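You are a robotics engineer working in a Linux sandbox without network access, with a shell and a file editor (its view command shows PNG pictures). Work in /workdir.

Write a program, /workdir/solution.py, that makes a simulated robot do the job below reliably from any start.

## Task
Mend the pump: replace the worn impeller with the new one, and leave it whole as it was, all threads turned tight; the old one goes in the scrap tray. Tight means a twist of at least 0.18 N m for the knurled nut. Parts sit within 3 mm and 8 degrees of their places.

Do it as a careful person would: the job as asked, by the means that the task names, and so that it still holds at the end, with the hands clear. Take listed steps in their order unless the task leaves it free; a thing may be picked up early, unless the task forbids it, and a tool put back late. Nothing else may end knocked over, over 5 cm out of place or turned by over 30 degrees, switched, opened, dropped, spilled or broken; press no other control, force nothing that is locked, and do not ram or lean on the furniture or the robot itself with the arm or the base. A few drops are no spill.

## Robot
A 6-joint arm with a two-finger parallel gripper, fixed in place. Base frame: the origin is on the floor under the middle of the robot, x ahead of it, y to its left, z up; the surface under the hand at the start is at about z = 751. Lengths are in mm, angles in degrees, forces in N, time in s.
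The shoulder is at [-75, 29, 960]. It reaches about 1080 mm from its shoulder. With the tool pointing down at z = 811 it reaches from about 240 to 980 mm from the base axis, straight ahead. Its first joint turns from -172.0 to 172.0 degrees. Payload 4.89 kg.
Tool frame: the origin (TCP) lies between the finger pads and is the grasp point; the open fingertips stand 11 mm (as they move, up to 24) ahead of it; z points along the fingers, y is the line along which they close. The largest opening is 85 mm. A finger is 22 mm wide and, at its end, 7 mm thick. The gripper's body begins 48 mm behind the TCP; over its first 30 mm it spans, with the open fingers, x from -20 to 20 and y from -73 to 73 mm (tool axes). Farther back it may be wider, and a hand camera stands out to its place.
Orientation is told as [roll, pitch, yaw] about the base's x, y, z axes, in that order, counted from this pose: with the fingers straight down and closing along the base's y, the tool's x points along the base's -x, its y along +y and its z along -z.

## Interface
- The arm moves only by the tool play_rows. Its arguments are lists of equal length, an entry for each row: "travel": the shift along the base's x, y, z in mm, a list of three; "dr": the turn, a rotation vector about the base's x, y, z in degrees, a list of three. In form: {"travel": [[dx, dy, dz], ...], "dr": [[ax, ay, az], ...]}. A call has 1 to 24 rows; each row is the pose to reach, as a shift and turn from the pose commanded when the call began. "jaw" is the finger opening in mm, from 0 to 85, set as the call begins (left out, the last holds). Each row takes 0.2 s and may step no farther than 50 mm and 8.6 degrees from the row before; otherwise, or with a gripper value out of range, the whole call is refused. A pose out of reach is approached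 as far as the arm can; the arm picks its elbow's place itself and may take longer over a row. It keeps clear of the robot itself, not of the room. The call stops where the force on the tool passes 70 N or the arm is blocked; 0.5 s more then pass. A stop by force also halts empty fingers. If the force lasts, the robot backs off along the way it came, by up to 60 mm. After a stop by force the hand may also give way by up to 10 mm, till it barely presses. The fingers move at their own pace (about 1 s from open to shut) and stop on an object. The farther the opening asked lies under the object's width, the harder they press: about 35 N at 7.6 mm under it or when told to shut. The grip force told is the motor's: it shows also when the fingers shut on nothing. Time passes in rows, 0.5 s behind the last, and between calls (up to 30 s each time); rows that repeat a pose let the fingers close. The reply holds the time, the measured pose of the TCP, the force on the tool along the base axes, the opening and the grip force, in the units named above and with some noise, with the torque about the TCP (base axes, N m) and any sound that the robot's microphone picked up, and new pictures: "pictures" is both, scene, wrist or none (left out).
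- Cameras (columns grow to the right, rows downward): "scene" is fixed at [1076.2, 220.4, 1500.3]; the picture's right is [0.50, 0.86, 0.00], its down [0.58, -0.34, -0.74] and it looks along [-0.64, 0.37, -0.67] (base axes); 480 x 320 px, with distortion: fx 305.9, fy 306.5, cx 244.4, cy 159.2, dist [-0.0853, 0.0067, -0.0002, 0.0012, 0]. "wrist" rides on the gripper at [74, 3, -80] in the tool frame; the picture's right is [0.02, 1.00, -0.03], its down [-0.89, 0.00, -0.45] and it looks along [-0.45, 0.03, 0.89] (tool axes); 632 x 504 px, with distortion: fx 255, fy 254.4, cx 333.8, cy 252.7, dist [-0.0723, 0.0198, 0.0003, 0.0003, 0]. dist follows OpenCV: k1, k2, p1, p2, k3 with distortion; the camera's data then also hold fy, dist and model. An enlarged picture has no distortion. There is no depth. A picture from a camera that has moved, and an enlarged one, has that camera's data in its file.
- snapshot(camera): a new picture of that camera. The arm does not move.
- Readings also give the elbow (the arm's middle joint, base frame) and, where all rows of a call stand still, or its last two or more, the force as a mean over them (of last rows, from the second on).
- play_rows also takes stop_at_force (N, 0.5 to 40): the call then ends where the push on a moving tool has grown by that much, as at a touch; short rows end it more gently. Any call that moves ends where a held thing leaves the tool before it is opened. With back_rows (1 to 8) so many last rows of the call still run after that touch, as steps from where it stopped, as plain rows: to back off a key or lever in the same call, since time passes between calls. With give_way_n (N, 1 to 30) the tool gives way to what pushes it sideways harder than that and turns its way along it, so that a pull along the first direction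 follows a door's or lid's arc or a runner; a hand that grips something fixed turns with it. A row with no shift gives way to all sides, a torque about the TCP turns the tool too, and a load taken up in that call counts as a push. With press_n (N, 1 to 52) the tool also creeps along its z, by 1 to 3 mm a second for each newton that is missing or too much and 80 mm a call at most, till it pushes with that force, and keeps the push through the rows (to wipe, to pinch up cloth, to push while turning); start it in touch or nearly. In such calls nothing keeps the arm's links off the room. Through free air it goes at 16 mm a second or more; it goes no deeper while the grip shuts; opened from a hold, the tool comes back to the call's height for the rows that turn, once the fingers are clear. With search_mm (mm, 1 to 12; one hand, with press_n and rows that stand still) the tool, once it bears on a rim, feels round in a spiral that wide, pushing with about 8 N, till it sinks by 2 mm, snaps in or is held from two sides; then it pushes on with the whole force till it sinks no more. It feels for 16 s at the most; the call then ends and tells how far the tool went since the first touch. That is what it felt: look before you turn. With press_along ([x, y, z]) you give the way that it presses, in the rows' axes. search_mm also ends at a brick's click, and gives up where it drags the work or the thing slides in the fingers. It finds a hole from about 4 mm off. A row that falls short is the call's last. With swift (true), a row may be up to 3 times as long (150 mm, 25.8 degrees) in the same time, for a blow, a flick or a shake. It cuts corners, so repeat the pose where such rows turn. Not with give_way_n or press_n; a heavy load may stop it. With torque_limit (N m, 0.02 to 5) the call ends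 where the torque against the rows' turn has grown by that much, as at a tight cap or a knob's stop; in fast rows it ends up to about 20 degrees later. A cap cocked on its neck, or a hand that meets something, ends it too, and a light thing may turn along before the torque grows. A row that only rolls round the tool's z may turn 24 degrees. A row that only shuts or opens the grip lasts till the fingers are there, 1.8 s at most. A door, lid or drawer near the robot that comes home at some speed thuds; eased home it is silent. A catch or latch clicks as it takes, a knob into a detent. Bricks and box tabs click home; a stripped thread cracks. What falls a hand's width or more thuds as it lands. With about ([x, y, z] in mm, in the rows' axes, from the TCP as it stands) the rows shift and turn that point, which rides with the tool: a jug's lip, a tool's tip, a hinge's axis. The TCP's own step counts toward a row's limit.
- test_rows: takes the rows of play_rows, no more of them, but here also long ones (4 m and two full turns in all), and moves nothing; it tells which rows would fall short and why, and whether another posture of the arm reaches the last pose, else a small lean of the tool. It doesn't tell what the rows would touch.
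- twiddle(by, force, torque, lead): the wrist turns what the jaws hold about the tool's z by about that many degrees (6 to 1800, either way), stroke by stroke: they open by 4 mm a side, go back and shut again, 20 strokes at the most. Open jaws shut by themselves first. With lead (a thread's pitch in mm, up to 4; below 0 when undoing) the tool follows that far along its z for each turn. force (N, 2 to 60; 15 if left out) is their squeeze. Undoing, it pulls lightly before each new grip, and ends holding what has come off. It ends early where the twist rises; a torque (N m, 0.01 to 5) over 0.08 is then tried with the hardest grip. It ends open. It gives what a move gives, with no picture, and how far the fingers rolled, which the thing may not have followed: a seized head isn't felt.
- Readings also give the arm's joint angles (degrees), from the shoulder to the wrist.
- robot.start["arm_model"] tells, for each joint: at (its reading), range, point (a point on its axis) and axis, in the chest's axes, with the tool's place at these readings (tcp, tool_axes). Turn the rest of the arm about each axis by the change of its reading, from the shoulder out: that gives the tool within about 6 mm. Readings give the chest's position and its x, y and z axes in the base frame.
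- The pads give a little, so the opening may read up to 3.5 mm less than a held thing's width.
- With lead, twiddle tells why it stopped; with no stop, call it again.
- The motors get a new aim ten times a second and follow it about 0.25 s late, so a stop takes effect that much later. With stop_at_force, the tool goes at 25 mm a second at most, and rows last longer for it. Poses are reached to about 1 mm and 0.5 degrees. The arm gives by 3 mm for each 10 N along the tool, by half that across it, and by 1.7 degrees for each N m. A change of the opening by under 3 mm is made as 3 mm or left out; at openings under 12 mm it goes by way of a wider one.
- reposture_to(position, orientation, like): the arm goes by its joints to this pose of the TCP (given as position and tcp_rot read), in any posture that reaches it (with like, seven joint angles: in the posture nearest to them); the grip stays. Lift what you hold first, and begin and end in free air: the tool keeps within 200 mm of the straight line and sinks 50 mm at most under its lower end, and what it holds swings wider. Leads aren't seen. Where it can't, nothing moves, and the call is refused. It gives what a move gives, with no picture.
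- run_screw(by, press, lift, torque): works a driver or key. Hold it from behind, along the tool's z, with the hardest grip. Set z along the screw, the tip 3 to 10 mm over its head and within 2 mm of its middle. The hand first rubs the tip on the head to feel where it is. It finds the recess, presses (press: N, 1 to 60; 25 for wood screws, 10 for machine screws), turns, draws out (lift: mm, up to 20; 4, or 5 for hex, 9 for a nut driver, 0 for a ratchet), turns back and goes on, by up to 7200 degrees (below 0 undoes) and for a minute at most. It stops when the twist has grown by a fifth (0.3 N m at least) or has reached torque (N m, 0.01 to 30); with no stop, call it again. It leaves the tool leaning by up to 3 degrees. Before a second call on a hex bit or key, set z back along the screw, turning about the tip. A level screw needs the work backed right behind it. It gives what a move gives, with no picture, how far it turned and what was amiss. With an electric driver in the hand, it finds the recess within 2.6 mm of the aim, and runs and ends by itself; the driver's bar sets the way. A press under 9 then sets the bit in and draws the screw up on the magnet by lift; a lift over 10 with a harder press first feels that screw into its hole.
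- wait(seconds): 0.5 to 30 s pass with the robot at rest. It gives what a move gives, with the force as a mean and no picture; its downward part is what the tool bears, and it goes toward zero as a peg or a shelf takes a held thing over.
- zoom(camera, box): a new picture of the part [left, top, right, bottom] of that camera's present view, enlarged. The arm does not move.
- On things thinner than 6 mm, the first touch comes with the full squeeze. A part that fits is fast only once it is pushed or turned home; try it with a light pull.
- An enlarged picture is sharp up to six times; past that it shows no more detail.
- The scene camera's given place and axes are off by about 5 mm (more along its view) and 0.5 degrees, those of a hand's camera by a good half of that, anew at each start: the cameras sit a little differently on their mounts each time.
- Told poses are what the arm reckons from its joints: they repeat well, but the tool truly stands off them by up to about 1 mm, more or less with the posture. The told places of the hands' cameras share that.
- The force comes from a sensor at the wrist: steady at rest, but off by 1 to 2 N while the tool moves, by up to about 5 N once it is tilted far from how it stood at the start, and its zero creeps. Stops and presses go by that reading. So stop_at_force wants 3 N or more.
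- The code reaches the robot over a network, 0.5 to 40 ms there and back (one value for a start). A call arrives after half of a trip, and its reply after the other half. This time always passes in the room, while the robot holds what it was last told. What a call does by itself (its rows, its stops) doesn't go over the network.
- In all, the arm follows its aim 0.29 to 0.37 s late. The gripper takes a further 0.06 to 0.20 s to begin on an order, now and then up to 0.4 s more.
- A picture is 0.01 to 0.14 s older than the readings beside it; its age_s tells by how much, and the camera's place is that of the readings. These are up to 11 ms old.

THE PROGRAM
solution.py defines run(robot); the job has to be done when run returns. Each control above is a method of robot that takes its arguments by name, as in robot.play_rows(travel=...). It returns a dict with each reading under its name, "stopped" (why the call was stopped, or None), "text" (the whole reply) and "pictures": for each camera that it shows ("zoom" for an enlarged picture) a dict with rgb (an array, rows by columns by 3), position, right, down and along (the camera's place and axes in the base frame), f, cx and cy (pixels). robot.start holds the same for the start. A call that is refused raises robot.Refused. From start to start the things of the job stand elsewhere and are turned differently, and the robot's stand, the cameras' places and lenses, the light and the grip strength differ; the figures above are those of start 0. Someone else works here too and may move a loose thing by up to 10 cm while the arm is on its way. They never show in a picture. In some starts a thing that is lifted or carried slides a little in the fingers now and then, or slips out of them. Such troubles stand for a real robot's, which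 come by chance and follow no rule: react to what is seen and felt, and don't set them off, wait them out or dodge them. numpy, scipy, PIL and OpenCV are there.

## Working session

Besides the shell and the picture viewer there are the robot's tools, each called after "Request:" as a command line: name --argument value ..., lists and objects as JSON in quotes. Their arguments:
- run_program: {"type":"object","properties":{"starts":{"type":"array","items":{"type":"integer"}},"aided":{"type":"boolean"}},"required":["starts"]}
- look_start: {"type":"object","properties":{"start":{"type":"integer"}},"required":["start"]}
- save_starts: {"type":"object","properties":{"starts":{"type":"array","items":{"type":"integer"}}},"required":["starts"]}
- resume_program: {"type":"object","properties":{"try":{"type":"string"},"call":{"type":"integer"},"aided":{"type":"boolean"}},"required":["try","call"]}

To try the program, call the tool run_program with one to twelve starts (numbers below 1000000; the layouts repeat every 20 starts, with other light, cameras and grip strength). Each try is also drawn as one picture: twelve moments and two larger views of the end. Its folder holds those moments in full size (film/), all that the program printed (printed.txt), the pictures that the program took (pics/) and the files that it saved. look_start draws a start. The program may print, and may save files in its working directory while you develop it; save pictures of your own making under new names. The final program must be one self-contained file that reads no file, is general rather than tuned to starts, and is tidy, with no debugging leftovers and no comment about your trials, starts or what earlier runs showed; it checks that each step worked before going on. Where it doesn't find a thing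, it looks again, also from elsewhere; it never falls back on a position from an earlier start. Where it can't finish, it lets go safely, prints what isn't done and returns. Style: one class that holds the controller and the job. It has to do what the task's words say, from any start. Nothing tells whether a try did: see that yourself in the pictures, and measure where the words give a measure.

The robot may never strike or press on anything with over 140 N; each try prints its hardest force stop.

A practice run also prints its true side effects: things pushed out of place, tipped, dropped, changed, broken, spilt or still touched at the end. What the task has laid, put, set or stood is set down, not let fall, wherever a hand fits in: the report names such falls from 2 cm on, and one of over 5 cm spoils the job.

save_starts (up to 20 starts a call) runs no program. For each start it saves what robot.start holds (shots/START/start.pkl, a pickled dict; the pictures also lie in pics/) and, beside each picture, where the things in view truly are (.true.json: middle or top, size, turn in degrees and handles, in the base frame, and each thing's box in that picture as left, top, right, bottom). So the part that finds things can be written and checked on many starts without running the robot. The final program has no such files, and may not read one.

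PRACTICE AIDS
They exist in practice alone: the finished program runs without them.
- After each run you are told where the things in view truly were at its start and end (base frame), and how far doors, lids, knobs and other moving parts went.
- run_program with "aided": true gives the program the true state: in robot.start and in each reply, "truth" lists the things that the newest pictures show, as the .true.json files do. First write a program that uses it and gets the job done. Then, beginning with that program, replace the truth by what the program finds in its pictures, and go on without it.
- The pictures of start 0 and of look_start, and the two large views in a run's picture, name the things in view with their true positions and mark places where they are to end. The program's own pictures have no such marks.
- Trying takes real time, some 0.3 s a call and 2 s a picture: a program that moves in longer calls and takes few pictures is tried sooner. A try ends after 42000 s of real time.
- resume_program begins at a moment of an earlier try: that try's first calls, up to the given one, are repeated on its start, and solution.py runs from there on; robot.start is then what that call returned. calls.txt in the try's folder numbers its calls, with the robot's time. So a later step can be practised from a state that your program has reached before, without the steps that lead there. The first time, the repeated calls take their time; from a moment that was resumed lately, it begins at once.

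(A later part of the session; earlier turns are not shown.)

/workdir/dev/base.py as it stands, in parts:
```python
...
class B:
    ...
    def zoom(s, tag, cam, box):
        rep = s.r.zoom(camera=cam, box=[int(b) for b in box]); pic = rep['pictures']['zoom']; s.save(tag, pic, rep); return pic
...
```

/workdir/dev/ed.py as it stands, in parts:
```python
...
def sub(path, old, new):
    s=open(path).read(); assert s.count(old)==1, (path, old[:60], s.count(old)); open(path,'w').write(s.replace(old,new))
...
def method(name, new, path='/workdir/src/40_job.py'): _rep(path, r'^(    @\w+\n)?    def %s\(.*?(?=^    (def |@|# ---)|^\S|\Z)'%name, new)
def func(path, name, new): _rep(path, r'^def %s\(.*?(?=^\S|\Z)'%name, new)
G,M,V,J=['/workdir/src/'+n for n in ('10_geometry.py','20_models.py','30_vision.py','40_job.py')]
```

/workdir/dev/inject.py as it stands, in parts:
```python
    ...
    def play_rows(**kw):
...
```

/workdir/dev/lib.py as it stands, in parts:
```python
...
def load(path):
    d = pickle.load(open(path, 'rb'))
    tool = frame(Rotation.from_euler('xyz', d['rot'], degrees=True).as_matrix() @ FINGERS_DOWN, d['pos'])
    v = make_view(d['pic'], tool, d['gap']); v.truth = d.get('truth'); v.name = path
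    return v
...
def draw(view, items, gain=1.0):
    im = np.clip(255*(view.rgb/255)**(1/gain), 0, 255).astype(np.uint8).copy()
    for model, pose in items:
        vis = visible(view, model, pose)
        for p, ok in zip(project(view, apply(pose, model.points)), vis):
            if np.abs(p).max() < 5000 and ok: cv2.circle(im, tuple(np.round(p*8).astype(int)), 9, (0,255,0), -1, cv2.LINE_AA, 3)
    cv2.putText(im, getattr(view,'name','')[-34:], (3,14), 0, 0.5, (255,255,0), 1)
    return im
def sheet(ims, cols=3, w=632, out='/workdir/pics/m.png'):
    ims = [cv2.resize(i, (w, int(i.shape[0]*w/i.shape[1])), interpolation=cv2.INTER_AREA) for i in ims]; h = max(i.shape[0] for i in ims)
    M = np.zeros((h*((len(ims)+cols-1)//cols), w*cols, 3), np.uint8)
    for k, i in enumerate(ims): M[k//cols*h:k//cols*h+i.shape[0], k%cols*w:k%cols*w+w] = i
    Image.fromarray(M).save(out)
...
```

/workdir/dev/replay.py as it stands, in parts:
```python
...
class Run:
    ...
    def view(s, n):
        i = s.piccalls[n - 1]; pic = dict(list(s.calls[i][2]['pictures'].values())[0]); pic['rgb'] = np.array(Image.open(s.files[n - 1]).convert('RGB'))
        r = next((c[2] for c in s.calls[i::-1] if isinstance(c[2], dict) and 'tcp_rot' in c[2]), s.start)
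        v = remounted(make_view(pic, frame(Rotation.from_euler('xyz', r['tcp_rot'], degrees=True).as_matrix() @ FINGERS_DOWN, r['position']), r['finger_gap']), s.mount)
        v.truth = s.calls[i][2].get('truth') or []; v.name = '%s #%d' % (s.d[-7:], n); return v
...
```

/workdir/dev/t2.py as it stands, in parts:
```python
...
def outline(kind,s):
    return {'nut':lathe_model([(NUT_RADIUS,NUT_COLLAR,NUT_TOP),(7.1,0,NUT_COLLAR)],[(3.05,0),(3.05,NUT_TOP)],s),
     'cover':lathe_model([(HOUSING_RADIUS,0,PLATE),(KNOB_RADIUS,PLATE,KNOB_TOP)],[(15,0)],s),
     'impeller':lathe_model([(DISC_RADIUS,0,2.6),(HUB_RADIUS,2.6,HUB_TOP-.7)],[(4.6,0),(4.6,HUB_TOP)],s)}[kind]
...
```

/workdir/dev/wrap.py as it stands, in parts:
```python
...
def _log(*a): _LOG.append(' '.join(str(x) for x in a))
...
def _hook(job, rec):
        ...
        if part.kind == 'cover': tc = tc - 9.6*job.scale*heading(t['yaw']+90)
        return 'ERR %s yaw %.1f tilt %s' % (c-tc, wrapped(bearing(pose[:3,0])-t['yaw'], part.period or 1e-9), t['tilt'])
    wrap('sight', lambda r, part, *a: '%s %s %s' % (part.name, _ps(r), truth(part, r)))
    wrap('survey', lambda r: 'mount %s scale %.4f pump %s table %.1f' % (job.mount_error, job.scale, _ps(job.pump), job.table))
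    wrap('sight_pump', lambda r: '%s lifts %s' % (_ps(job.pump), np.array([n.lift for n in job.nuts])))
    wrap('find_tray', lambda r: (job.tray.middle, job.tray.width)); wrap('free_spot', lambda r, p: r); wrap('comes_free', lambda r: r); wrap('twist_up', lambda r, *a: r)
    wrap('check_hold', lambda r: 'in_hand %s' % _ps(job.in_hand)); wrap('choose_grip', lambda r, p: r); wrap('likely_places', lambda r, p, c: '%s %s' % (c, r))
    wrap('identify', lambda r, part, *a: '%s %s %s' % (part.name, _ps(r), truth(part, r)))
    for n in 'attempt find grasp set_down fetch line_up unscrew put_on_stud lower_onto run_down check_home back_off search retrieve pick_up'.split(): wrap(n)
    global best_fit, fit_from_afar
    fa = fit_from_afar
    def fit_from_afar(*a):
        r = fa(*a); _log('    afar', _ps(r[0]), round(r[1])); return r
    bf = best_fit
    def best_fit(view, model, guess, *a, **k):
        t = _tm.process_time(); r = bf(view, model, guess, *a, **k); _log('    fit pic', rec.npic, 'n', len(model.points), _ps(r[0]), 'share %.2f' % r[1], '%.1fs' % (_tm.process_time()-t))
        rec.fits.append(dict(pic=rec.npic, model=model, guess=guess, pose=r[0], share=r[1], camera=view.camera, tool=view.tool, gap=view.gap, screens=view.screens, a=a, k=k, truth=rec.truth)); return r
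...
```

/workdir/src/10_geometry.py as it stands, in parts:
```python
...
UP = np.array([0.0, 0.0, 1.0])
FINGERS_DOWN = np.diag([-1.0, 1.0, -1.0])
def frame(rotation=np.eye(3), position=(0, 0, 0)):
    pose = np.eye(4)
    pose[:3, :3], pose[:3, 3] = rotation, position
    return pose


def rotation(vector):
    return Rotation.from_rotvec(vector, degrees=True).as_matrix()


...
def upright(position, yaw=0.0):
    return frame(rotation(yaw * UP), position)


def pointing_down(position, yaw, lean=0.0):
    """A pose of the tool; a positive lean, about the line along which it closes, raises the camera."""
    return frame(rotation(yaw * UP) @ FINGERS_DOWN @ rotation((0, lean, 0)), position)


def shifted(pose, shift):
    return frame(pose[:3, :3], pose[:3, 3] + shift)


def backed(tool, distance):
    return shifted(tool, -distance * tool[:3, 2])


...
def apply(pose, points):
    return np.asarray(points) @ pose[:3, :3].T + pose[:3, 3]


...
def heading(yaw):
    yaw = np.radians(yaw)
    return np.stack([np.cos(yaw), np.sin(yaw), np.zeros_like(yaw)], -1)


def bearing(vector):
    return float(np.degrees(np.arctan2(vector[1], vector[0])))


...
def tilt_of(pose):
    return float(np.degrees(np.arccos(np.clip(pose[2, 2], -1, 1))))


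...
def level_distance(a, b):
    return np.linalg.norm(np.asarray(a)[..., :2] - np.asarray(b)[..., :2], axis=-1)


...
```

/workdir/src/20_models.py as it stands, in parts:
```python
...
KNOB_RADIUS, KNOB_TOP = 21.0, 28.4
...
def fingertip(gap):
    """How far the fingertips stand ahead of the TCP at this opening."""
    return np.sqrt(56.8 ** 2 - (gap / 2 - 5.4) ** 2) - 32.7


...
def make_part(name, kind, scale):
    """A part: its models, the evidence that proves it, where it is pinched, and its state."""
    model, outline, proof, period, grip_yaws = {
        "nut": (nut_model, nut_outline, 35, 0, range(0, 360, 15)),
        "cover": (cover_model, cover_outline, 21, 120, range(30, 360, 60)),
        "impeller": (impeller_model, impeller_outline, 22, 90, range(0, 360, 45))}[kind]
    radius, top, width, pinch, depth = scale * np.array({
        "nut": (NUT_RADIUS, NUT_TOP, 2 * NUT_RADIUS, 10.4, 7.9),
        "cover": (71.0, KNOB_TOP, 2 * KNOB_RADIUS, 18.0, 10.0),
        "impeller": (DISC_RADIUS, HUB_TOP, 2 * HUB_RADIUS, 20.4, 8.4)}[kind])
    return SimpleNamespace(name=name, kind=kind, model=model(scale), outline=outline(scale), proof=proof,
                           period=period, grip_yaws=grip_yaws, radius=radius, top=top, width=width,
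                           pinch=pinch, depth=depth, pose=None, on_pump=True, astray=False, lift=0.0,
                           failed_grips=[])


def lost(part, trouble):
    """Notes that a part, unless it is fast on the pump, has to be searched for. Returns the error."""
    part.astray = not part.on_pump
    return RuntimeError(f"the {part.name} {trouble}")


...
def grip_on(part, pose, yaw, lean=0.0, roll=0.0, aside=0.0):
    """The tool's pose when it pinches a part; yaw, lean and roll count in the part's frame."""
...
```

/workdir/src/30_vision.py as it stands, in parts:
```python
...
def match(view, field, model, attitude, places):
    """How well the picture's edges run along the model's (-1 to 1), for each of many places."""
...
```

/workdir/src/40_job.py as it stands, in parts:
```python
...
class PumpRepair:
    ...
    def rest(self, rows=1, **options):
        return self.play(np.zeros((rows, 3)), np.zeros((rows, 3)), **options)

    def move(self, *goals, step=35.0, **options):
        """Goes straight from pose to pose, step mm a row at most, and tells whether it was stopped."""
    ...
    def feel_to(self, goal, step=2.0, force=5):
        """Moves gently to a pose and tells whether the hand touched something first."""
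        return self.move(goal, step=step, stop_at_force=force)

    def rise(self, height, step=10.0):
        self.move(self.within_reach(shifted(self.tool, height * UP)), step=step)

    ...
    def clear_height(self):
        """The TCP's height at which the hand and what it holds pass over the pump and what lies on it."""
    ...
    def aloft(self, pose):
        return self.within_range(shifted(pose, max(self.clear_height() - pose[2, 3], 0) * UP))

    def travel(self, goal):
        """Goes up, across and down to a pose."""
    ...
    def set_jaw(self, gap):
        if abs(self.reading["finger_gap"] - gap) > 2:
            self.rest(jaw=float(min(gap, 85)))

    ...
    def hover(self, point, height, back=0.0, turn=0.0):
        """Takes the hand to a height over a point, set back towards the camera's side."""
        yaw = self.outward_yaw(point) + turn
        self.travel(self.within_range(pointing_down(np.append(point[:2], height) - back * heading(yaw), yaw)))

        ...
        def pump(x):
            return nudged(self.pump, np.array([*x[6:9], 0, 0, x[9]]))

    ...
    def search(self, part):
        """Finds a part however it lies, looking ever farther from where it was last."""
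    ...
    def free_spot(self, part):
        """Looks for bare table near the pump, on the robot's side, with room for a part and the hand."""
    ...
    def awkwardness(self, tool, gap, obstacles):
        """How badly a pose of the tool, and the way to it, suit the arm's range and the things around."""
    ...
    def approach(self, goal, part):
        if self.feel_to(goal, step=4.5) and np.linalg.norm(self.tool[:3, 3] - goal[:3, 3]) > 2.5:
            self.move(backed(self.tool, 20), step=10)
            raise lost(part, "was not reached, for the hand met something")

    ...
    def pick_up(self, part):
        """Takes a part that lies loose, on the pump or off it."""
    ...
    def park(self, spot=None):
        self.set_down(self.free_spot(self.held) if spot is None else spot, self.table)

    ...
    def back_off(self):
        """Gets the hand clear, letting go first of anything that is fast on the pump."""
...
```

View /workdir/runs/019_start110/film.png

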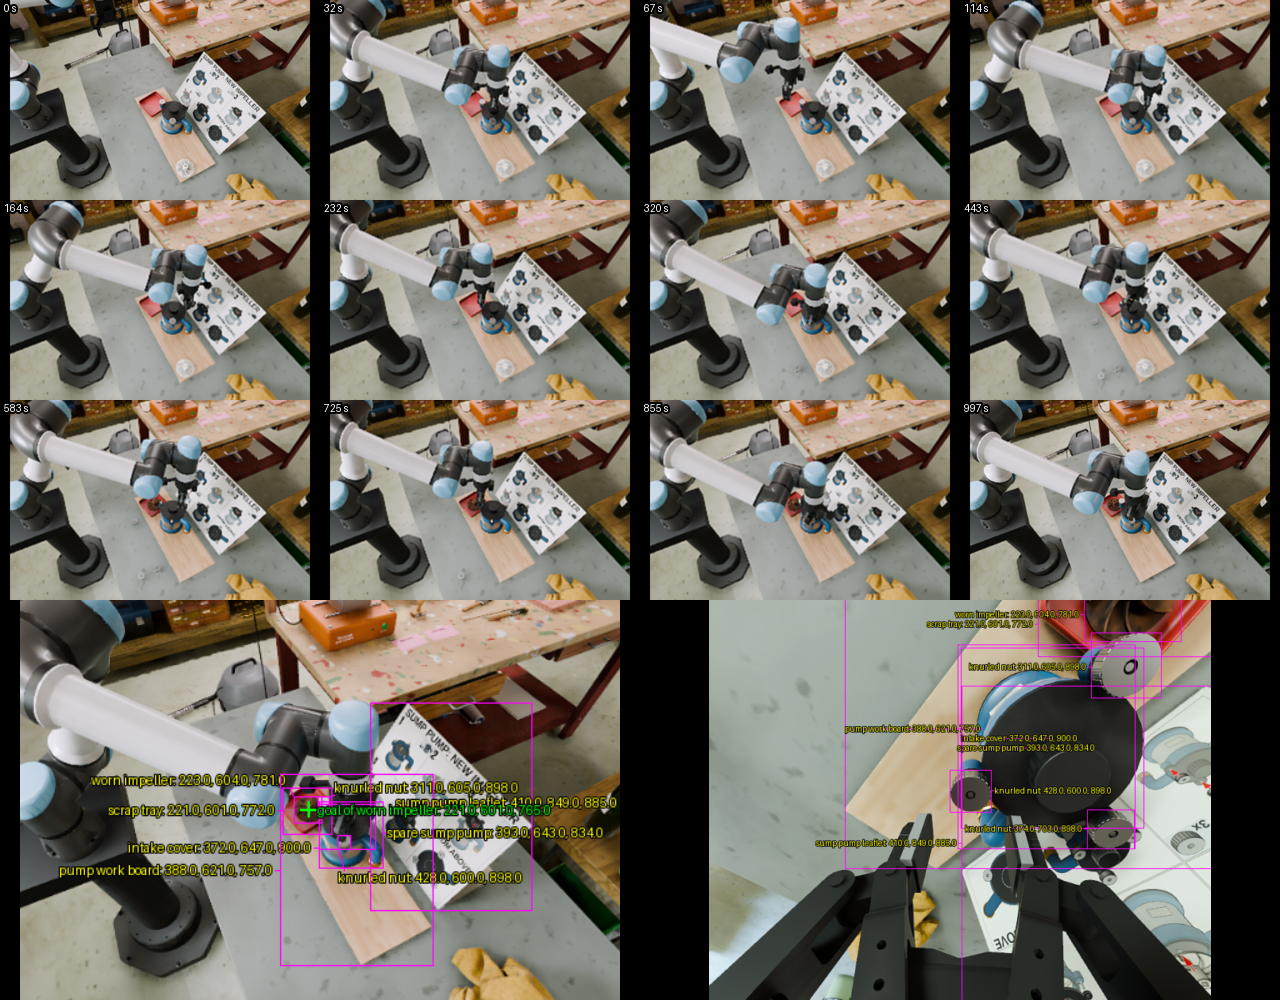

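```bash
cd /workdir && grep -H "passed its limit" runs/*/log.txt | grep -v ":! " | sed -E 's/ +/ /g' | cut -c1-250; python3 - <<'E'
import pickle,glob,numpy as np
rows=[]
for f in sorted(glob.glob('/workdir/runs/01[1-9]_start*/rec.pkl')):
    r=pickle.load(open(f,'rb'))
    for i,c in enumerate(r['calls']):
        if c[0]=='play_rows' and c[1].get('jaw')==0 and isinstance(c[2],dict) and c[2]['finger_gap']>36:
            p=r['calls'][i-1][2]
            rows.append((f[14:-8],i+1,c[2]['finger_gap'],c[2]['gripper_force'],c[2]['contact_force'],c[2]['ft_torque'],np.round(np.subtract(c[2]['position'],p['position']),1).tolist(),c[2]['position'][2]))
print(len(rows))
for r in sorted(rows,key=lambda r:-np.linalg.norm(r[4]))[:12]: print(r)
print()
for r in sorted(rows,key=lambda r:-abs(r[5][2]))[:8]: print(r)
E
```

```text
runs/019_start110/log.txt: c256 t 430.1 1 [0. 0. 0.] [0. 0. 0.] {'jaw': 0} -> [377.2, 637.0, 915.9] [-0.5, -1.0, 28.5] j 24.5 F [-6.9, 1.7, 0.7] Tz 0.45 gap 46.1 31.0 stops so far: 1, the hardest at 70 N | stopped in row 1: the force on the tool pass
96
('019_start110', 256, 46.1, 31.0, [-6.9, 1.7, 0.7], [-0.23, 0.0, 0.45], [0.9, 0.5, 2.0], 915.9)
('014_start48', 793, 44.8, 30.7, [0.2, -0.9, 3.5], [0.09, -0.08, -0.02], [0.0, 0.0, 0.1], 781.6)
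('018_start57', 518, 41.2, 37.1, [0.2, 0.8, 3.2], [-0.12, 0.05, -0.02], [0.0, -0.1, 0.0], 910.5)
('018_start41', 307, 43.7, 35.0, [-0.6, 1.6, 2.6], [-0.11, -0.07, 0.01], [-0.2, -0.8, 0.1], 907.3)
('017_start52', 445, 42.0, 30.1, [0.2, 0.0, 3.0], [-0.02, -0.02, 0.03], [0.1, -0.2, 0.2], 907.6)
('018_start49', 603, 44.4, 29.6, [1.2, 1.1, 2.3], [0.02, 0.17, 0.02], [-0.1, 0.0, 0.1], 776.7)
('011_start10', 296, 45.9, 35.1, [-0.1, 0.3, 2.7], [0.04, -0.01, 0.01], [0.1, 0.1, 0.3], 914.8)
('014_start46', 482, 46.1, 29.3, [-0.5, 0.7, 2.0], [-0.1, 0.08, -0.03], [0.2, -0.1, 0.2], 781.9)
('018_start57', 487, 41.2, 36.8, [0.0, 0.5, 2.1], [-0.06, -0.13, 0.04], [0.1, 0.0, 0.2], 784.6)
('018_start43', 565, 46.8, 36.9, [-0.8, 0.5, 1.7], [-0.03, -0.23, -0.02], [0.0, 0.0, 0.4], 795.7)
('012_start30', 236, 45.9, 35.7, [-0.9, 0.9, 1.4], [-0.12, -0.15, 0.03], [0.0, -0.1, 0.1], 913.4)
('018_start43', 480, 46.4, 36.3, [-1.5, 0.0, 0.9], [-0.08, -0.2, -0.02], [-0.1, 0.1, 0.1], 787.6)

('019_start110', 256, 46.1, 31.0, [-6.9, 1.7, 0.7], [-0.23, 0.0, 0.45], [0.9, 0.5, 2.0], 915.9)
('017_start52', 474, 42.0, 30.5, [0.3, 0.4, 1.5], [-0.07, -0.04, 0.05], [0.0, -0.1, 0.2], 915.3)
('011_start14', 329, 40.7, 34.3, [0.8, -0.4, 0.4], [0.11, 0.13, 0.04], [0.0, 0.0, 0.1], 788.0)
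('012_start27', 334, 46.8, 30.1, [0.9, -0.3, 0.3], [0.1, 0.16, 0.04], [-0.1, 0.3, -0.1], 783.9)
('018_start57', 487, 41.2, 36.8, [0.0, 0.5, 2.1], [-0.06, -0.13, 0.04], [0.1, 0.0, 0.2], 784.6)
('019_start106', 339, 46.1, 28.8, [-0.3, 0.0, 0.0], [0.02, -0.09, 0.04], [0.1, 0.0, 0.0], 782.1)
('019_start107', 383, 46.8, 31.5, [0.1, -0.1, 0.9], [0.04, 0.07, 0.04], [0.0, 0.0, 0.1], 784.3)
('012_start25', 246, 43.2, 38.0, [0.0, 0.3, 0.2], [-0.07, -0.02, 0.03], [0.0, 0.0, 0.2], 901.1)
```

```bash
cd /workdir && cat > solution.py <<'E'
import numpy as np
def run(robot):
    rng=np.random.default_rng(0)
    def go(d=(0,0,0),**k):
        return robot.play_rows(travel=[list(map(float,d))],dr=[[0,0,0]],**k)
    p0=np.array(robot.start['position']); print(p0)
    r=go(jaw=0); print('same',r['position'],r['contact_force'],r['ft_torque'],r['finger_gap'],r['stopped'])
    robot.zoom(camera='wrist',box=[180,200,480,440])
    r=go(jaw=63)
    if r['stopped'] is None and 'stops so far' in r['text']: p0=np.array([371.2,633.8,p0[2]])
    for dz in (0,-1,-2,-3,-4,0,3):
        out=[]
        for k in range(6):
            r=go(p0+(*rng.normal(0,.4,2),dz)-r['position']); r=go(jaw=0); out.append((round(float(r['position'][2]-p0[2]),1),r['contact_force'][2],r['ft_torque'][2],bool(r['stopped']))); r=go(jaw=63)
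        print(dz,out)
E
```

```text
(no output)
```

Request:
resume_program --try "019_start110" --call 255

```text
start 110: the program ran to its end; ended at 623 s after 129 calls; force stops 4, the hardest at 70 N; side effects: none; picture: runs/020_start110/film.png
truly, at the start (base frame, mm): new impeller middle [608.0, 580.0, 777.0], turned -80.0 degrees; intake cover middle [377.0, 647.0, 900.0], turned -2.0 degrees; knurled nut middle [379.0, 703.0, 898.0], turned -2.0 degrees; knurled nut middle [317.0, 605.0, 898.0], turned -2.0 degrees; knurled nut middle [433.0, 600.0, 899.0], turned 69.0 degrees; scrap top [221.0, 600.0, 765.0], turned -77.0 degrees; scrap tray middle [221.0, 600.0, 772.0], turned -77.0 degrees
truly, at the end (base frame, mm): new impeller middle [602.0, 590.0, 777.0], turned -80.0 degrees; intake cover middle [355.0, 641.0, 900.0], turned -2.0 degrees; knurled nut middle [280.0, 460.0, 761.0], turned -9.0 degrees; knurled nut middle [556.0, 465.0, 761.0], turned -40.0 degrees; knurled nut middle [557.0, 385.0, 761.0], turned 97.0 degrees; scrap top [214.0, 612.0, 765.0], turned -77.0 degrees; spare sump pump middle [377.0, 637.0, 834.0], turned -2.0 degrees; pump work board middle [382.0, 631.0, 757.0], turned 1.0 degrees; scrap tray middle [214.0, 612.0, 772.0], turned -77.0 degrees; sump pump leaflet middle [410.0, 849.0, 885.0], turned 2.0 degrees
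[376.3 636.5 914.1]
same [377.4, 637.0, 915.7] [-6.9, 1.7, 0.7] [-0.23, 0.0, 0.45] 46.1 stopped in row 1: the force on the tool passed its limit at 70 N (the readings are from after the stop); the commanded pose is now the measured one
0 [(0.6, 2.7, -0.01, False), (-0.1, 2.2, -0.01, False), (-0.6, -0.3, -0.02, False), (0.5, -0.1, 0.02, False), (-0.1, -0.1, 0.01, False), (0.1, 0.5, -0.01, False)]
-1 [(0.0, 3.3, -0.02, False), (-0.8, 0.5, -0.01, False), (-1.8, 0.6, -0.01, False), (-0.6, 0.2, 0.0, False), (-0.8, 0.3, -0.1, False), (-0.8, 2.8, 0.0, False)]
-2 [(-1.7, 0.1, 0.01, False), (-1.6, 0.3, -0.13, False), (-2.0, 0.4, 0.0, False), (2.4, 4.9, 0.0, True), (-2.4, 0.9, 0.01, False), (-2.2, 0.2, 0.01, False)]
-3 [(-2.7, 0.5, 0.02, False), (-2.4, 2.8, 0.02, False), (-2.5, 3.2, 0.04, False), (-2.5, -0.5, 0.0, False), (-2.7, 0.1, 0.02, False), (-2.7, 2.4, 0.02, False)]
-4 [(-2.5, 2.7, 0.0, False), (-2.8, 4.0, -0.25, False), (-2.6, 6.3, 0.0, False), (-2.8, 7.6, 0.07, False), (-2.7, 10.1, 0.02, False), (-2.8, 11.6, -0.25, False)]
0 [(-2.7, 8.5, -0.02, False), (-2.5, 2.5, 0.0, False), (-0.4, 0.1, -0.02, False), (-0.1, 0.4, 0.02, False), (0.0, -0.4, 0.0, False), (0.3, -0.7, 0.01, False)]
3 [(3.2, 0.5, 0.02, False), (3.8, 2.3, 0.22, False), (5.5, 7.3, 0.07, False), (3.9, 7.6, 0.17, False), (3.5, 11.3, -0.03, False), (-1.5, 0.0, 0.02, False)]
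```

```bash
cd /workdir && ls runs/020_start110 runs/020_start110/pics | head -30; tail -132 runs/020_start110/calls.txt | cut -c1-200 | grep -n -i -B1 -A1 "stop" | head -40; tail -5 runs/020_start110/calls.txt
```

```text
runs/020_start110:
calls.txt
film
film.png
pics
printed.txt
solution.py

runs/020_start110/pics:
300_zoom.json
300_zoom.png
380 616.1 s play_rows
381 618.3 s play_rows
382 619.2 s play_rows
383 621.4 s play_rows
384 622.7 s play_rows
```

```bash
cd /workdir && ls runs/020_start110/film; python3 - <<'E'
exec(open('/workdir/dev/replay.py').read())
R=Run('/workdir/runs/019_start110')
im=np.array(Image.open('/workdir/runs/020_start110/pics/300_zoom.png').convert('RGB')); im=(255*(im/255)**0.5).astype(np.uint8)
sheet([draw(R.view(31),[],2.0),im],2,700)
E
```

```text
00_0s.png
01_24s.png
02_62s.png
03_83s.png
04_106s.png
05_153s.png
06_193s.png
07_272s.png
08_340s.png
09_421s.png
10_580s.png
11_623s.png
```

View /workdir/pics/m.png

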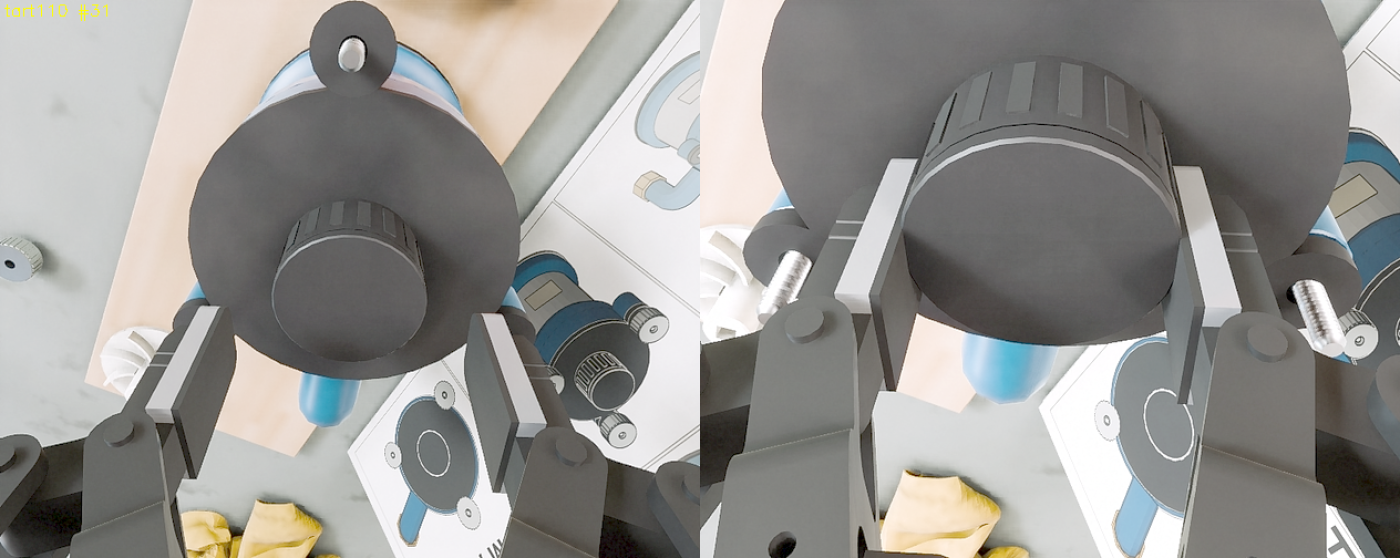

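```bash
cd /workdir && cp -r src dev/src_v3 && python3 - <<'E'
exec(open('/workdir/dev/ed.py').read())
sub(M,'"cover": (71.0, KNOB_TOP, 2 * KNOB_RADIUS, 18.0, 10.0)','"cover": (71.0, KNOB_TOP, 2 * KNOB_RADIUS, 20.0, 8.5)')
s=open(M).read().rstrip('\n')+'''


def rim_grip(part, pose, yaw, side):
    """The tool's pose, slanting in from outside, when it pinches the rim of a disc by its faces."""
    outward = bearing(pose[:3, :3] @ heading(yaw))
    attitude = rotation(outward * UP) @ rotation((0, 55, 0)) @ rotation(90 * side * UP) @ FINGERS_DOWN
    tips = (part.outline.solids[0, 2] - 13) * heading(yaw) + 3.5 * UP
    return backed(frame(attitude, apply(pose, tips)), fingertip(0))


'''
open(M,'w').write(s)
method('retrieve','''
    def turn_over(self, part):
        """Takes an overturned disc by its rim, swings it through under the hand and lays it down again."""
        spot, obstacles, gap = self.free_spot(part), self.obstacles(part), 30
        high = self.clear_height() + 2 * part.radius

        def handiest(pose, sides):
            grips = [(rim_grip(part, pose, yaw, side), 42 * pose[:3, :3] @ heading(yaw), side)
                     for yaw, side in product(range(0, 360, 15), sides)]
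            return min(grips, key=lambda grip: self.awkwardness(grip[0], gap, obstacles) - 100 * grip[0][2, 3])

        grip, outward, side = handiest(part.pose, (1, -1))
        self.set_jaw(gap)
        self.travel(self.aloft(shifted(grip, outward)))
        self.approach(shifted(grip, outward), part)
        self.approach(grip, part)
        self.rest(jaw=0)
        self.rise(high - grip[2, 3])
        if self.reading["finger_gap"] < 1:
            raise lost(part, "is not between the fingers")
        self.hover(spot, high)
        part.pose = upright(spot)
        goal, outward, _ = handiest(upright(spot + 24 * UP), [-side])
        self.travel(shifted(goal, (high - goal[2, 3]) * UP))
        self.feel_to(goal, step=4.5)
        self.set_jaw(gap)
        self.feel_to(goal, step=4.5)
        self.move(shifted(self.tool, outward), step=5)

    def retrieve(self, part):
        """Sees to it that a stray part stands upright, clear of the pump; one that lies is turned up in stages."""
        for _ in range(6):
            if self.held is not part:
                part.pose = self.search(part)
                if tilt_of(part.pose) < 8 and level_distance(part.pose[:3, 3], self.pump[:3, 3]) > 160:
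                    part.astray = False
                elif tilt_of(part.pose) > 120 and part.kind != "nut":
                    self.turn_over(part)
                else:
                    self.pick_up(part)
            if self.held is part:
                self.park()
            if not part.astray:
                return
        raise RuntimeError(f"the {part.name} does not come to stand upright")
''')
E
tail -c 200 src/20_models.py | cat -A | tail -4; head -3 src/30_vision.py
sed -i 's/search retrieve pick_up/search retrieve pick_up turn_over/' dev/wrap.py
cat > dev/flip.py <<'E'

def _main(job, rec):
    att = job.attempt
    def overturn(part):
        cg = job.choose_grip; ob = job.obstacles(part)
        job.choose_grip = lambda p: min([(y, 56, 0, 0) for y in range(0, 360, 15)], key=lambda g: job.awkwardness(grip_on(p, p.pose, *g), p.width + 16, ob))
        spot = job.free_spot(part)
        try:
            job.pick_up(part)
            goal = min([pointing_down(spot + 78 * UP, y, -62) for y in range(0, 360, 15)], key=lambda t: job.awkwardness(t, part.width + 16, ob))
            job.hover(spot, job.clear_height() + 80); job.travel(shifted(goal, 150 * UP)); job.feel_to(goal, step=5); job.rest(jaw=85)
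        except RuntimeError as e: print('flip', e)
        job.held = None; job.choose_grip = cg; part.astray = True; _log('INJECT', part.name); job.back_off()
    def attempt(words, *a):
        r = att(words, *a)
        if r and words.startswith('find the new'): overturn(job.new)
        if r and words == 'take off the cover': overturn(job.cover)
        return r
    job.attempt = attempt
    job.run()
E
dev/build.sh dev dev/flip.py
```

```text
    tips = (part.outline.solids[0, 2] - 13) * heading(yaw) + 3.5 * UP$
    return backed(frame(attitude, apply(pose, tips)), fingertip(0))$
$
$
# ---------------------------------------------------------------- pictures


1765 solution.py
```

Request:
run_program --starts '[60,64,66,69,72,73,75,76]' --aided true

```text
start 60: the program ran to its end; ended at 1207 s after 741 calls; force stops 0; side effects: none; picture: runs/021_start60/film.png
truly, at the start (base frame, mm): new impeller middle [770.0, 536.0, 774.0], turned 128.0 degrees; intake cover middle [581.0, 623.0, 884.0], turned -13.0 degrees; knurled nut middle [592.0, 673.0, 883.0], turned 173.0 degrees; knurled nut middle [521.0, 596.0, 883.0], turned 60.0 degrees; knurled nut middle [623.0, 573.0, 883.0], turned -31.0 degrees; scrap top [392.0, 569.0, 763.0], turned 46.0 degrees
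truly, at the end (base frame, mm): intake cover middle [581.0, 625.0, 884.0], turned -14.0 degrees; knurled nut middle [593.0, 674.0, 882.0], turned 176.0 degrees; knurled nut middle [521.0, 599.0, 882.0], turned 64.0 degrees; knurled nut middle [622.0, 574.0, 882.0], turned -78.0 degrees; worn impeller middle [398.0, 576.0, 778.0], turned 0.0 degrees; scrap top [393.0, 569.0, 763.0], turned 46.0 degrees; spare sump pump middle [600.0, 618.0, 825.0], turned -14.0 degrees; pump work board middle [568.0, 623.0, 755.0], turned -2.0 degrees; scrap tray middle [393.0, 569.0, 770.0], turned 46.0 degrees; sump pump leaflet middle [546.0, 846.0, 884.0], turned 2.0 degrees
The pump is mended.

start 64: the program ran to its end; ended at 1810 s after 1056 calls; force stops 0; side effects: none; picture: runs/021_start64/film.png
truly, at the start (base frame, mm): new impeller middle [612.0, -611.0, 781.0], turned 178.0 degrees; intake cover middle [643.0, -367.0, 897.0], turned -84.0 degrees; knurled nut middle [696.0, -361.0, 896.0], turned -84.0 degrees; knurled nut middle [595.0, -317.0, 897.0], turned -129.0 degrees; knurled nut middle [607.0, -427.0, 896.0], turned -84.0 degrees; scrap top [634.0, -203.0, 770.0], turned -123.0 degrees; scrap tray middle [634.0, -203.0, 777.0], turned -123.0 degrees; spare sump pump middle [643.0, -388.0, 835.0], turned -84.0 degrees
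truly, at the end (base frame, mm): intake cover middle [628.0, -361.0, 897.0], turned 37.0 degrees; knurled nut middle [697.0, -362.0, 896.0], turned 106.0 degrees; knurled nut middle [596.0, -318.0, 896.0], turned 113.0 degrees; knurled nut middle [608.0, -427.0, 896.0], turned 99.0 degrees; worn impeller middle [644.0, -202.0, 785.0], turned -75.0 degrees; spare sump pump middle [644.0, -389.0, 835.0], turned -84.0 degrees; pump work board middle [651.0, -361.0, 761.0], turned -84.0 degrees; scrap tray middle [635.0, -203.0, 777.0], turned -123.0 degrees; sump pump leaflet middle [904.0, -372.0, 889.0], turned -72.0 degrees
put the worn impeller in the tray: the cover was not reached, for the hand met something
put the worn impeller in the tray: the worn impeller is not to be seen in the pump
The pump is mended.

start 66: the program ran to its end; ended at 1223 s after 733 calls; force stops 0; side effects: none; picture: runs/021_start66/film.png
truly, at the start (base frame, mm): new impeller middle [657.0, -292.0, 777.0], turned -40.0 degrees; intake cover middle [620.0, -60.0, 897.0], turned -94.0 degrees; knurled nut middle [676.0, -64.0, 896.0], turned -94.0 degrees; knurled nut middle [581.0, 0.0, 897.0], turned -97.0 degrees; knurled nut middle [572.0, -114.0, 896.0], turned -94.0 degrees; scrap top [588.0, 94.0, 765.0], turned -161.0 degrees
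truly, at the end (base frame, mm): intake cover middle [600.0, -70.0, 897.0], turned 145.0 degrees; knurled nut middle [673.0, -67.0, 896.0], turned 147.0 degrees; knurled nut middle [579.0, -1.0, 896.0], turned -164.0 degrees; knurled nut middle [569.0, -115.0, 896.0], turned 141.0 degrees; worn impeller middle [590.0, 96.0, 780.0], turned -105.0 degrees; scrap top [587.0, 93.0, 765.0], turned -161.0 degrees; spare sump pump middle [614.0, -83.0, 832.0], turned -95.0 degrees; pump work board middle [615.0, -79.0, 756.0], turned -84.0 degrees; scrap tray middle [587.0, 93.0, 771.0], turned -161.0 degrees; sump pump leaflet middle [869.0, -121.0, 884.0], turned -83.0 degrees
The pump is mended.

start 69: the program ran to its end; ended at 1138 s after 724 calls; force stops 0; side effects: none; picture: runs/021_start69/film.png
truly, at the start (base frame, mm): new impeller middle [52.0, -861.0, 771.0], turned -4.0 degrees; intake cover middle [217.0, -728.0, 889.0], turned -128.0 degrees; knurled nut middle [259.0, -761.0, 889.0], turned 170.0 degrees; knurled nut middle [217.0, -657.0, 887.0], turned -128.0 degrees; knurled nut middle [148.0, -746.0, 887.0], turned -128.0 degrees; scrap top [325.0, -567.0, 759.0], turned -33.0 degrees; scrap tray middle [325.0, -567.0, 766.0], turned -33.0 degrees
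truly, at the end (base frame, mm): intake cover middle [216.0, -731.0, 888.0], turned -128.0 degrees; knurled nut middle [258.0, -764.0, 887.0], turned 177.0 degrees; knurled nut middle [217.0, -660.0, 887.0], turned -92.0 degrees; knurled nut middle [148.0, -748.0, 887.0], turned -77.0 degrees; worn impeller middle [328.0, -568.0, 775.0], turned -120.0 degrees; scrap top [325.0, -568.0, 759.0], turned -33.0 degrees; spare sump pump middle [201.0, -745.0, 825.0], turned -128.0 degrees; pump work board middle [228.0, -722.0, 751.0], turned -129.0 degrees; sump pump leaflet middle [427.0, -851.0, 879.0], turned -120.0 degrees; scrap tray middle [325.0, -568.0, 766.0], turned -33.0 degrees
The pump is mended.

start 72: the program ran to its end; ended at 1063 s after 753 calls; force stops 0; side effects: none; picture: runs/021_start72/film.png
truly, at the start (base frame, mm): new impeller middle [730.0, 565.0, 779.0], turned -3.0 degrees; intake cover middle [486.0, 630.0, 891.0], turned 17.0 degrees; knurled nut middle [471.0, 680.0, 890.0], turned 17.0 degrees; knurled nut middle [446.0, 576.0, 890.0], turned 17.0 degrees; knurled nut middle [548.0, 607.0, 891.0], turned -10.0 degrees; scrap top [344.0, 591.0, 769.0], turned -63.0 degrees
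truly, at the end (base frame, mm): new impeller middle [734.0, 484.0, 771.0], turned 175.0 degrees; intake cover middle [513.0, 410.0, 771.0], turned -60.0 degrees; knurled nut middle [649.0, 417.0, 765.0], turned -39.0 degrees; knurled nut middle [617.0, 340.0, 765.0], turned -53.0 degrees; knurled nut middle [394.0, 466.0, 765.0], turned 68.0 degrees; worn impeller middle [613.0, 477.0, 771.0], turned -60.0 degrees; scrap top [344.0, 591.0, 769.0], turned -63.0 degrees; spare sump pump middle [505.0, 634.0, 831.0], turned 17.0 degrees; pump work board middle [508.0, 623.0, 761.0], turned 5.0 degrees; scrap tray middle [344.0, 591.0, 776.0], turned -63.0 degrees; sump pump leaflet middle [486.0, 872.0, 889.0], turned 6.0 degrees
put the worn impeller in the tray: the scrap tray is nowhere to be seen
put the worn impeller in the tray: the scrap tray is nowhere to be seen
put the worn impeller in the tray: the scrap tray is nowhere to be seen
put the worn impeller in the tray: the scrap tray is nowhere to be seen
put the worn impeller in the tray: the scrap tray is nowhere to be seen
put the worn impeller in the tray: the scrap tray is nowhere to be seen
put the worn impeller in the tray: the worn impeller slipped out of the fingers
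put the worn impeller in the tray: the scrap tray is nowhere to be seen
put the worn impeller in the tray: the scrap tray is nowhere to be seen
put the worn impeller in the tray: the scrap tray is nowhere to be seen
put the worn impeller in the tray: the worn impeller slipped out of the fingers
put the worn impeller in the tray: the scrap tray is nowhere to be seen
Not done: put the worn impeller in the tray; fit the new impeller; put the cover back; screw on nut 1; screw on nut 2; screw on nut 3; tighten nut 1; tighten nut 2; tighten nut 3

start 73: the program ran to its end; ended at 1268 s after 771 calls; force stops 0; side effects: none; picture: runs/021_start73/film.png
truly, at the start (base frame, mm): new impeller middle [708.0, 724.0, 775.0], turned -123.0 degrees; intake cover middle [467.0, 671.0, 896.0], turned 20.0 degrees; knurled nut middle [449.0, 723.0, 894.0], turned 20.0 degrees; knurled nut middle [428.0, 610.0, 894.0], turned 20.0 degrees; knurled nut middle [536.0, 649.0, 894.0], turned 20.0 degrees; scrap top [326.0, 649.0, 764.0], turned -74.0 degrees
truly, at the end (base frame, mm): intake cover middle [470.0, 671.0, 896.0], turned 20.0 degrees; knurled nut middle [450.0, 723.0, 894.0], turned 30.0 degrees; knurled nut middle [431.0, 610.0, 894.0], turned 26.0 degrees; knurled nut middle [538.0, 650.0, 894.0], turned 3.0 degrees; worn impeller middle [329.0, 651.0, 779.0], turned 15.0 degrees; scrap top [326.0, 649.0, 764.0], turned -74.0 degrees; spare sump pump middle [490.0, 676.0, 831.0], turned 20.0 degrees; pump work board middle [485.0, 657.0, 755.0], turned 3.0 degrees; scrap tray middle [326.0, 649.0, 771.0], turned -74.0 degrees; sump pump leaflet middle [438.0, 904.0, 883.0], turned -1.0 degrees
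put the cover back: the cover is no longer where it was seen
The pump is mended.

start 75: the program ran to its end; ended at 1231 s after 747 calls; force stops 0; side effects: none; picture: runs/021_start75/film.png
truly, at the start (base frame, mm): new impeller middle [799.0, 457.0, 780.0], turned 82.0 degrees; intake cover middle [594.0, 505.0, 901.0], turned 6.0 degrees; knurled nut middle [588.0, 560.0, 901.0], turned -85.0 degrees; knurled nut middle [541.0, 456.0, 899.0], turned 6.0 degrees; knurled nut middle [655.0, 468.0, 899.0], turned 6.0 degrees; scrap top [441.0, 529.0, 769.0], turned -113.0 degrees; spare sump pump middle [616.0, 505.0, 836.0], turned 6.0 degrees; pump work board middle [606.0, 519.0, 760.0], turned -6.0 degrees
truly, at the end (base frame, mm): intake cover middle [596.0, 506.0, 901.0], turned 6.0 degrees; knurled nut middle [589.0, 561.0, 899.0], turned 10.0 degrees; knurled nut middle [543.0, 456.0, 899.0], turned 10.0 degrees; knurled nut middle [657.0, 468.0, 899.0], turned 7.0 degrees; worn impeller middle [445.0, 533.0, 784.0], turned -15.0 degrees; scrap top [441.0, 530.0, 769.0], turned -113.0 degrees; spare sump pump middle [617.0, 506.0, 836.0], turned 6.0 degrees; pump work board middle [607.0, 520.0, 760.0], turned -6.0 degrees; scrap tray middle [441.0, 530.0, 776.0], turned -113.0 degrees; sump pump leaflet middle [712.0, 742.0, 888.0], turned -14.0 degrees
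The pump is mended.

start 76: the program ran to its end; ended at 1211 s after 786 calls; force stops 0; side effects: none; picture: runs/021_start76/film.png
truly, at the start (base frame, mm): new impeller middle [596.0, -397.0, 768.0], turned -92.0 degrees; intake cover middle [614.0, -160.0, 884.0], turned -77.0 degrees; knurled nut middle [666.0, -148.0, 883.0], turned -77.0 degrees; knurled nut middle [561.0, -115.0, 884.0], turned 30.0 degrees; knurled nut middle [586.0, -223.0, 883.0], turned 51.0 degrees; scrap top [604.0, -7.0, 757.0], turned -167.0 degrees; scrap tray middle [604.0, -7.0, 765.0], turned -167.0 degrees
truly, at the end (base frame, mm): intake cover middle [599.0, -154.0, 884.0], turned 43.0 degrees; knurled nut middle [667.0, -146.0, 883.0], turned -130.0 degrees; knurled nut middle [562.0, -115.0, 883.0], turned 55.0 degrees; knurled nut middle [587.0, -222.0, 883.0], turned 64.0 degrees; worn impeller middle [609.0, -7.0, 772.0], turned -60.0 degrees; scrap top [605.0, -9.0, 757.0], turned -167.0 degrees; spare sump pump middle [618.0, -179.0, 822.0], turned -77.0 degrees; pump work board middle [633.0, -179.0, 748.0], turned -84.0 degrees; scrap tray middle [605.0, -9.0, 765.0], turned -167.0 degrees; sump pump leaflet middle [866.0, -160.0, 876.0], turned -88.0 degrees
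The pump is mended.
```

```bash
cd /workdir; grep -c "^> turn_over" runs/021_start*/log.txt; grep -h -E "^< identify (new|cover)" runs/021_start*/log.txt | grep -v None | sed -E 's/ +/ /g' | cut -c1-150; cat > /tmp/a.py <<'E'
exec(open('/workdir/dev/replay.py').read())
R=Run('/workdir/runs/021_start72')
pics=[]; on=False; k=0
for l in R.L:
    if l.startswith('> find_tray'): on=True; k+=1
    if l.startswith(('< find_tray','! find_tray')): on=False; print(l[:100],pics[-1])
    m=re.match(r'  c\d+ \w+ pic (\d+)',l)
    if m and on and k<=2: pics.append(int(m[1]))
print(pics)
sheet([draw(R.view(n),[],1.0) for n in pics[:6]],3,500)
E
python3 /tmp/a.py | tail -14
```

```text
runs/021_start60/log.txt:1
runs/021_start64/log.txt:3
runs/021_start66/log.txt:2
runs/021_start69/log.txt:0
runs/021_start72/log.txt:1
runs/021_start73/log.txt:2
runs/021_start75/log.txt:2
runs/021_start76/log.txt:2
< identify new impeller [770.09 535.9 760.39] yaw 37.4 tilt 0.1 ERR [ 0.08 -0.08 0.7 ] yaw -0.6 tilt 0
< identify new impeller [762.48 489.7 751.88] yaw 76.2 tilt 0.2 ERR [ 0.51 -0.27 1.19] yaw 0.2 tilt 0
< identify cover [783.4 345.3 781.12] yaw 180.0 tilt 179.7 ERR [ -1.19 -19.26 1.92] yaw 4.0 tilt 180
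< identify cover [550.42 427.81 752.18] yaw -39.3 tilt 0.8 ERR [-0.64 0.12 1.38] yaw -0.3 tilt 0
< identify new impeller [ 611.57 -610.41 767.8 ] yaw 88.0 tilt 0.2 ERR [-0.37 0.56 1.9 ] yaw -0.0 tilt 0
< identify new impeller [ 466.07 -206.11 788.9 ] yaw 23.6 tilt 142.2 ERR [-0.17 -0.18 1.97] yaw 44.6 tilt 142
< identify new impeller [ 445.08 -531.08 757.91] yaw 23.1 tilt 0.3 ERR [ 0.15 -0.09 1.01] yaw 0.1 tilt 0
< identify cover [ 469.72 -269.45 788.95] yaw 180.0 tilt 179.7 ERR [-16.42 -12.44 1.96] yaw 54.0 tilt 180
< identify cover [ 452.53 -353.9 788.53] yaw 180.0 tilt 179.9 ERR [-16.69 -11.85 1.54] yaw 54.0 tilt 180
< identify cover [ 373.18 -372.37 758.82] yaw 22.5 tilt 0.7 ERR [0.9 0.57 1.81] yaw -0.5 tilt 0
< identify new impeller [ 656.85 -291.59 760.42] yaw 50.4 tilt 0.1 ERR [-0.12 0.39 -0.9 ] yaw 0.4 tilt 0
< identify new impeller [ 496.14 -213.81 783.73] yaw 25.7 tilt 176.7 ERR [-0.23 1.03 0.07] yaw 31.7 tilt 180
< identify new impeller [ 467.36 -229.95 751.49] yaw -21.9 tilt 0.2 ERR [ 0.4 0.04 -0.82] yaw 0.1 tilt 0
< identify cover [ 324.67 -174.08 785.02] yaw -60.0 tilt 179.7 ERR [-19.07 8.11 1.45] yaw -7.0 tilt 180
< identify cover [422.47 -5.6 753.21] yaw 7.9 tilt 0.5 ERR [0.1 0.46 0.78] yaw -0.1 tilt 0
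< identify new impeller [ 52.06 -862.57 755.9 ] yaw 85.9 tilt 0.1 ERR [ 0.06 -1.53 0.25] yaw -0.1 tilt 0
< identify new impeller [ 176.28 -604.5 751.93] yaw 112.0 tilt 8.7 ERR [ 0.49 -1.02 0.1 ] yaw -1.0 tilt 8
< identify cover [ -37.02 -566.04 747.3 ] yaw 98.4 tilt 0.3 ERR [ 0.72 -1.42 1.54] yaw 0.4 tilt 0
< identify new impeller [730.47 564.21 764.51] yaw 86.6 tilt 0.2 ERR [ 0.45 -0.76 0.13] yaw -0.4 tilt 0
< identify new impeller [734.01 482.92 756.21] yaw 84.9 tilt 0.2 ERR [ 0.02 -1.03 -0.17] yaw -0.1 tilt 0
< identify cover [542.46 385.2 786.61] yaw -128.6 tilt 179.7 ERR [20.11 -4.75 1.09] yaw -27.6 tilt 180
< identify cover [412.88 429.46 768. ] yaw 23.9 tilt 12.1 ERR [ 0.64 -1.06 -0.81] yaw -0.1 tilt 12
< identify new impeller [706.88 723.32 761.41] yaw 57.2 tilt 0.2 ERR [-1.16 -0.66 2.1 ] yaw 0.2 tilt 0
< identify new impeller [623.97 451.61 782.76] yaw 90.3 tilt 142.5 ERR [ 0.04 -0.89 0.32] yaw -1.7 tilt 142
< identify new impeller [177.94 712.1 751.58] yaw -13.0 tilt 0.3 ERR [ 0.87 -0.86 1.26] yaw 0.0 tilt 0
< identify cover [699.06 416.35 784.5 ] yaw -128.6 tilt 179.5 ERR [20.52 1.67 2.92] yaw -46.6 tilt 180
< identify cover [474.52 456.42 752.45] yaw -46.4 tilt 1.0 ERR [-0.05 -1.39 2.02] yaw 0.6 tilt 0
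< identify cover [429.94 422.08 752.47] yaw -45.2 tilt 1.1 ERR [-0.77 -1.53 2.05] yaw 0.8 tilt 0
< identify new impeller [799.62 456.89 766.19] yaw 81.9 tilt 0.1 ERR [ 0.58 -0.09 1.85] yaw -0.1 tilt 0
< identify new impeller [411.1 400.03 788.22] yaw -144.3 tilt 145.9 ERR [0.84 0.41 1.25] yaw 44.7 tilt 146
< identify new impeller [692.83 275.61 756.7 ] yaw -42.2 tilt 0.5 ERR [ 1.69 -0.36 1.36] yaw 0.8 tilt 0
< identify cover [420.2 244.19 789.19] yaw 162.8 tilt 179.9 
< identify cover [573.04 337.91 757.74] yaw 13.7 tilt 0.6 ERR [ 1.65 -1. 2.29] yaw 0.7 tilt 0
< identify new impeller [ 595.63 -396.67 754.07] yaw 88.6 tilt 0.6 ERR [-0.26 0.23 1.13] yaw 0.6 tilt 0
< identify new impeller [ 438.44 -310.87 776.35] yaw -29.2 tilt 142.2 ERR [-0.13 0.66 1.45] yaw 16.8 tilt 142
< identify new impeller [442.58 -66.59 745.31] yaw -32.1 tilt 0.5 ERR [-0.29 0.41 1.37] yaw -0.1 tilt 0
< identify cover [ 356.92 -385.16 782.55] yaw 179.1 tilt 154.3 ERR [ -3.29 -19.33 0.07] yaw 11.1 tilt 154
< identify cover [ 421.45 -220.81 745.88] yaw -47.7 tilt 0.4 ERR [-0.25 0.27 1.84] yaw 0.3 tilt 0
< find_tray (array([346.67, 592.51, 786.99]), 118.30068969726562) 16
! find_tray the scrap tray is nowhere to be seen 69
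! find_tray the scrap tray is nowhere to be seen 69
! find_tray the scrap tray is nowhere to be seen 69
! find_tray the scrap tray is nowhere to be seen 69
! find_tray the scrap tray is nowhere to be seen 69
! find_tray the scrap tray is nowhere to be seen 69
! find_tray the worn impeller slipped out of the fingers 69
! find_tray the scrap tray is nowhere to be seen 69
! find_tray the scrap tray is nowhere to be seen 69
! find_tray the scrap tray is nowhere to be seen 69
! find_tray the worn impeller slipped out of the fingers 69
! find_tray the scrap tray is nowhere to be seen 69
[14, 15, 16, 63, 64, 65, 66, 67, 68, 69]
```

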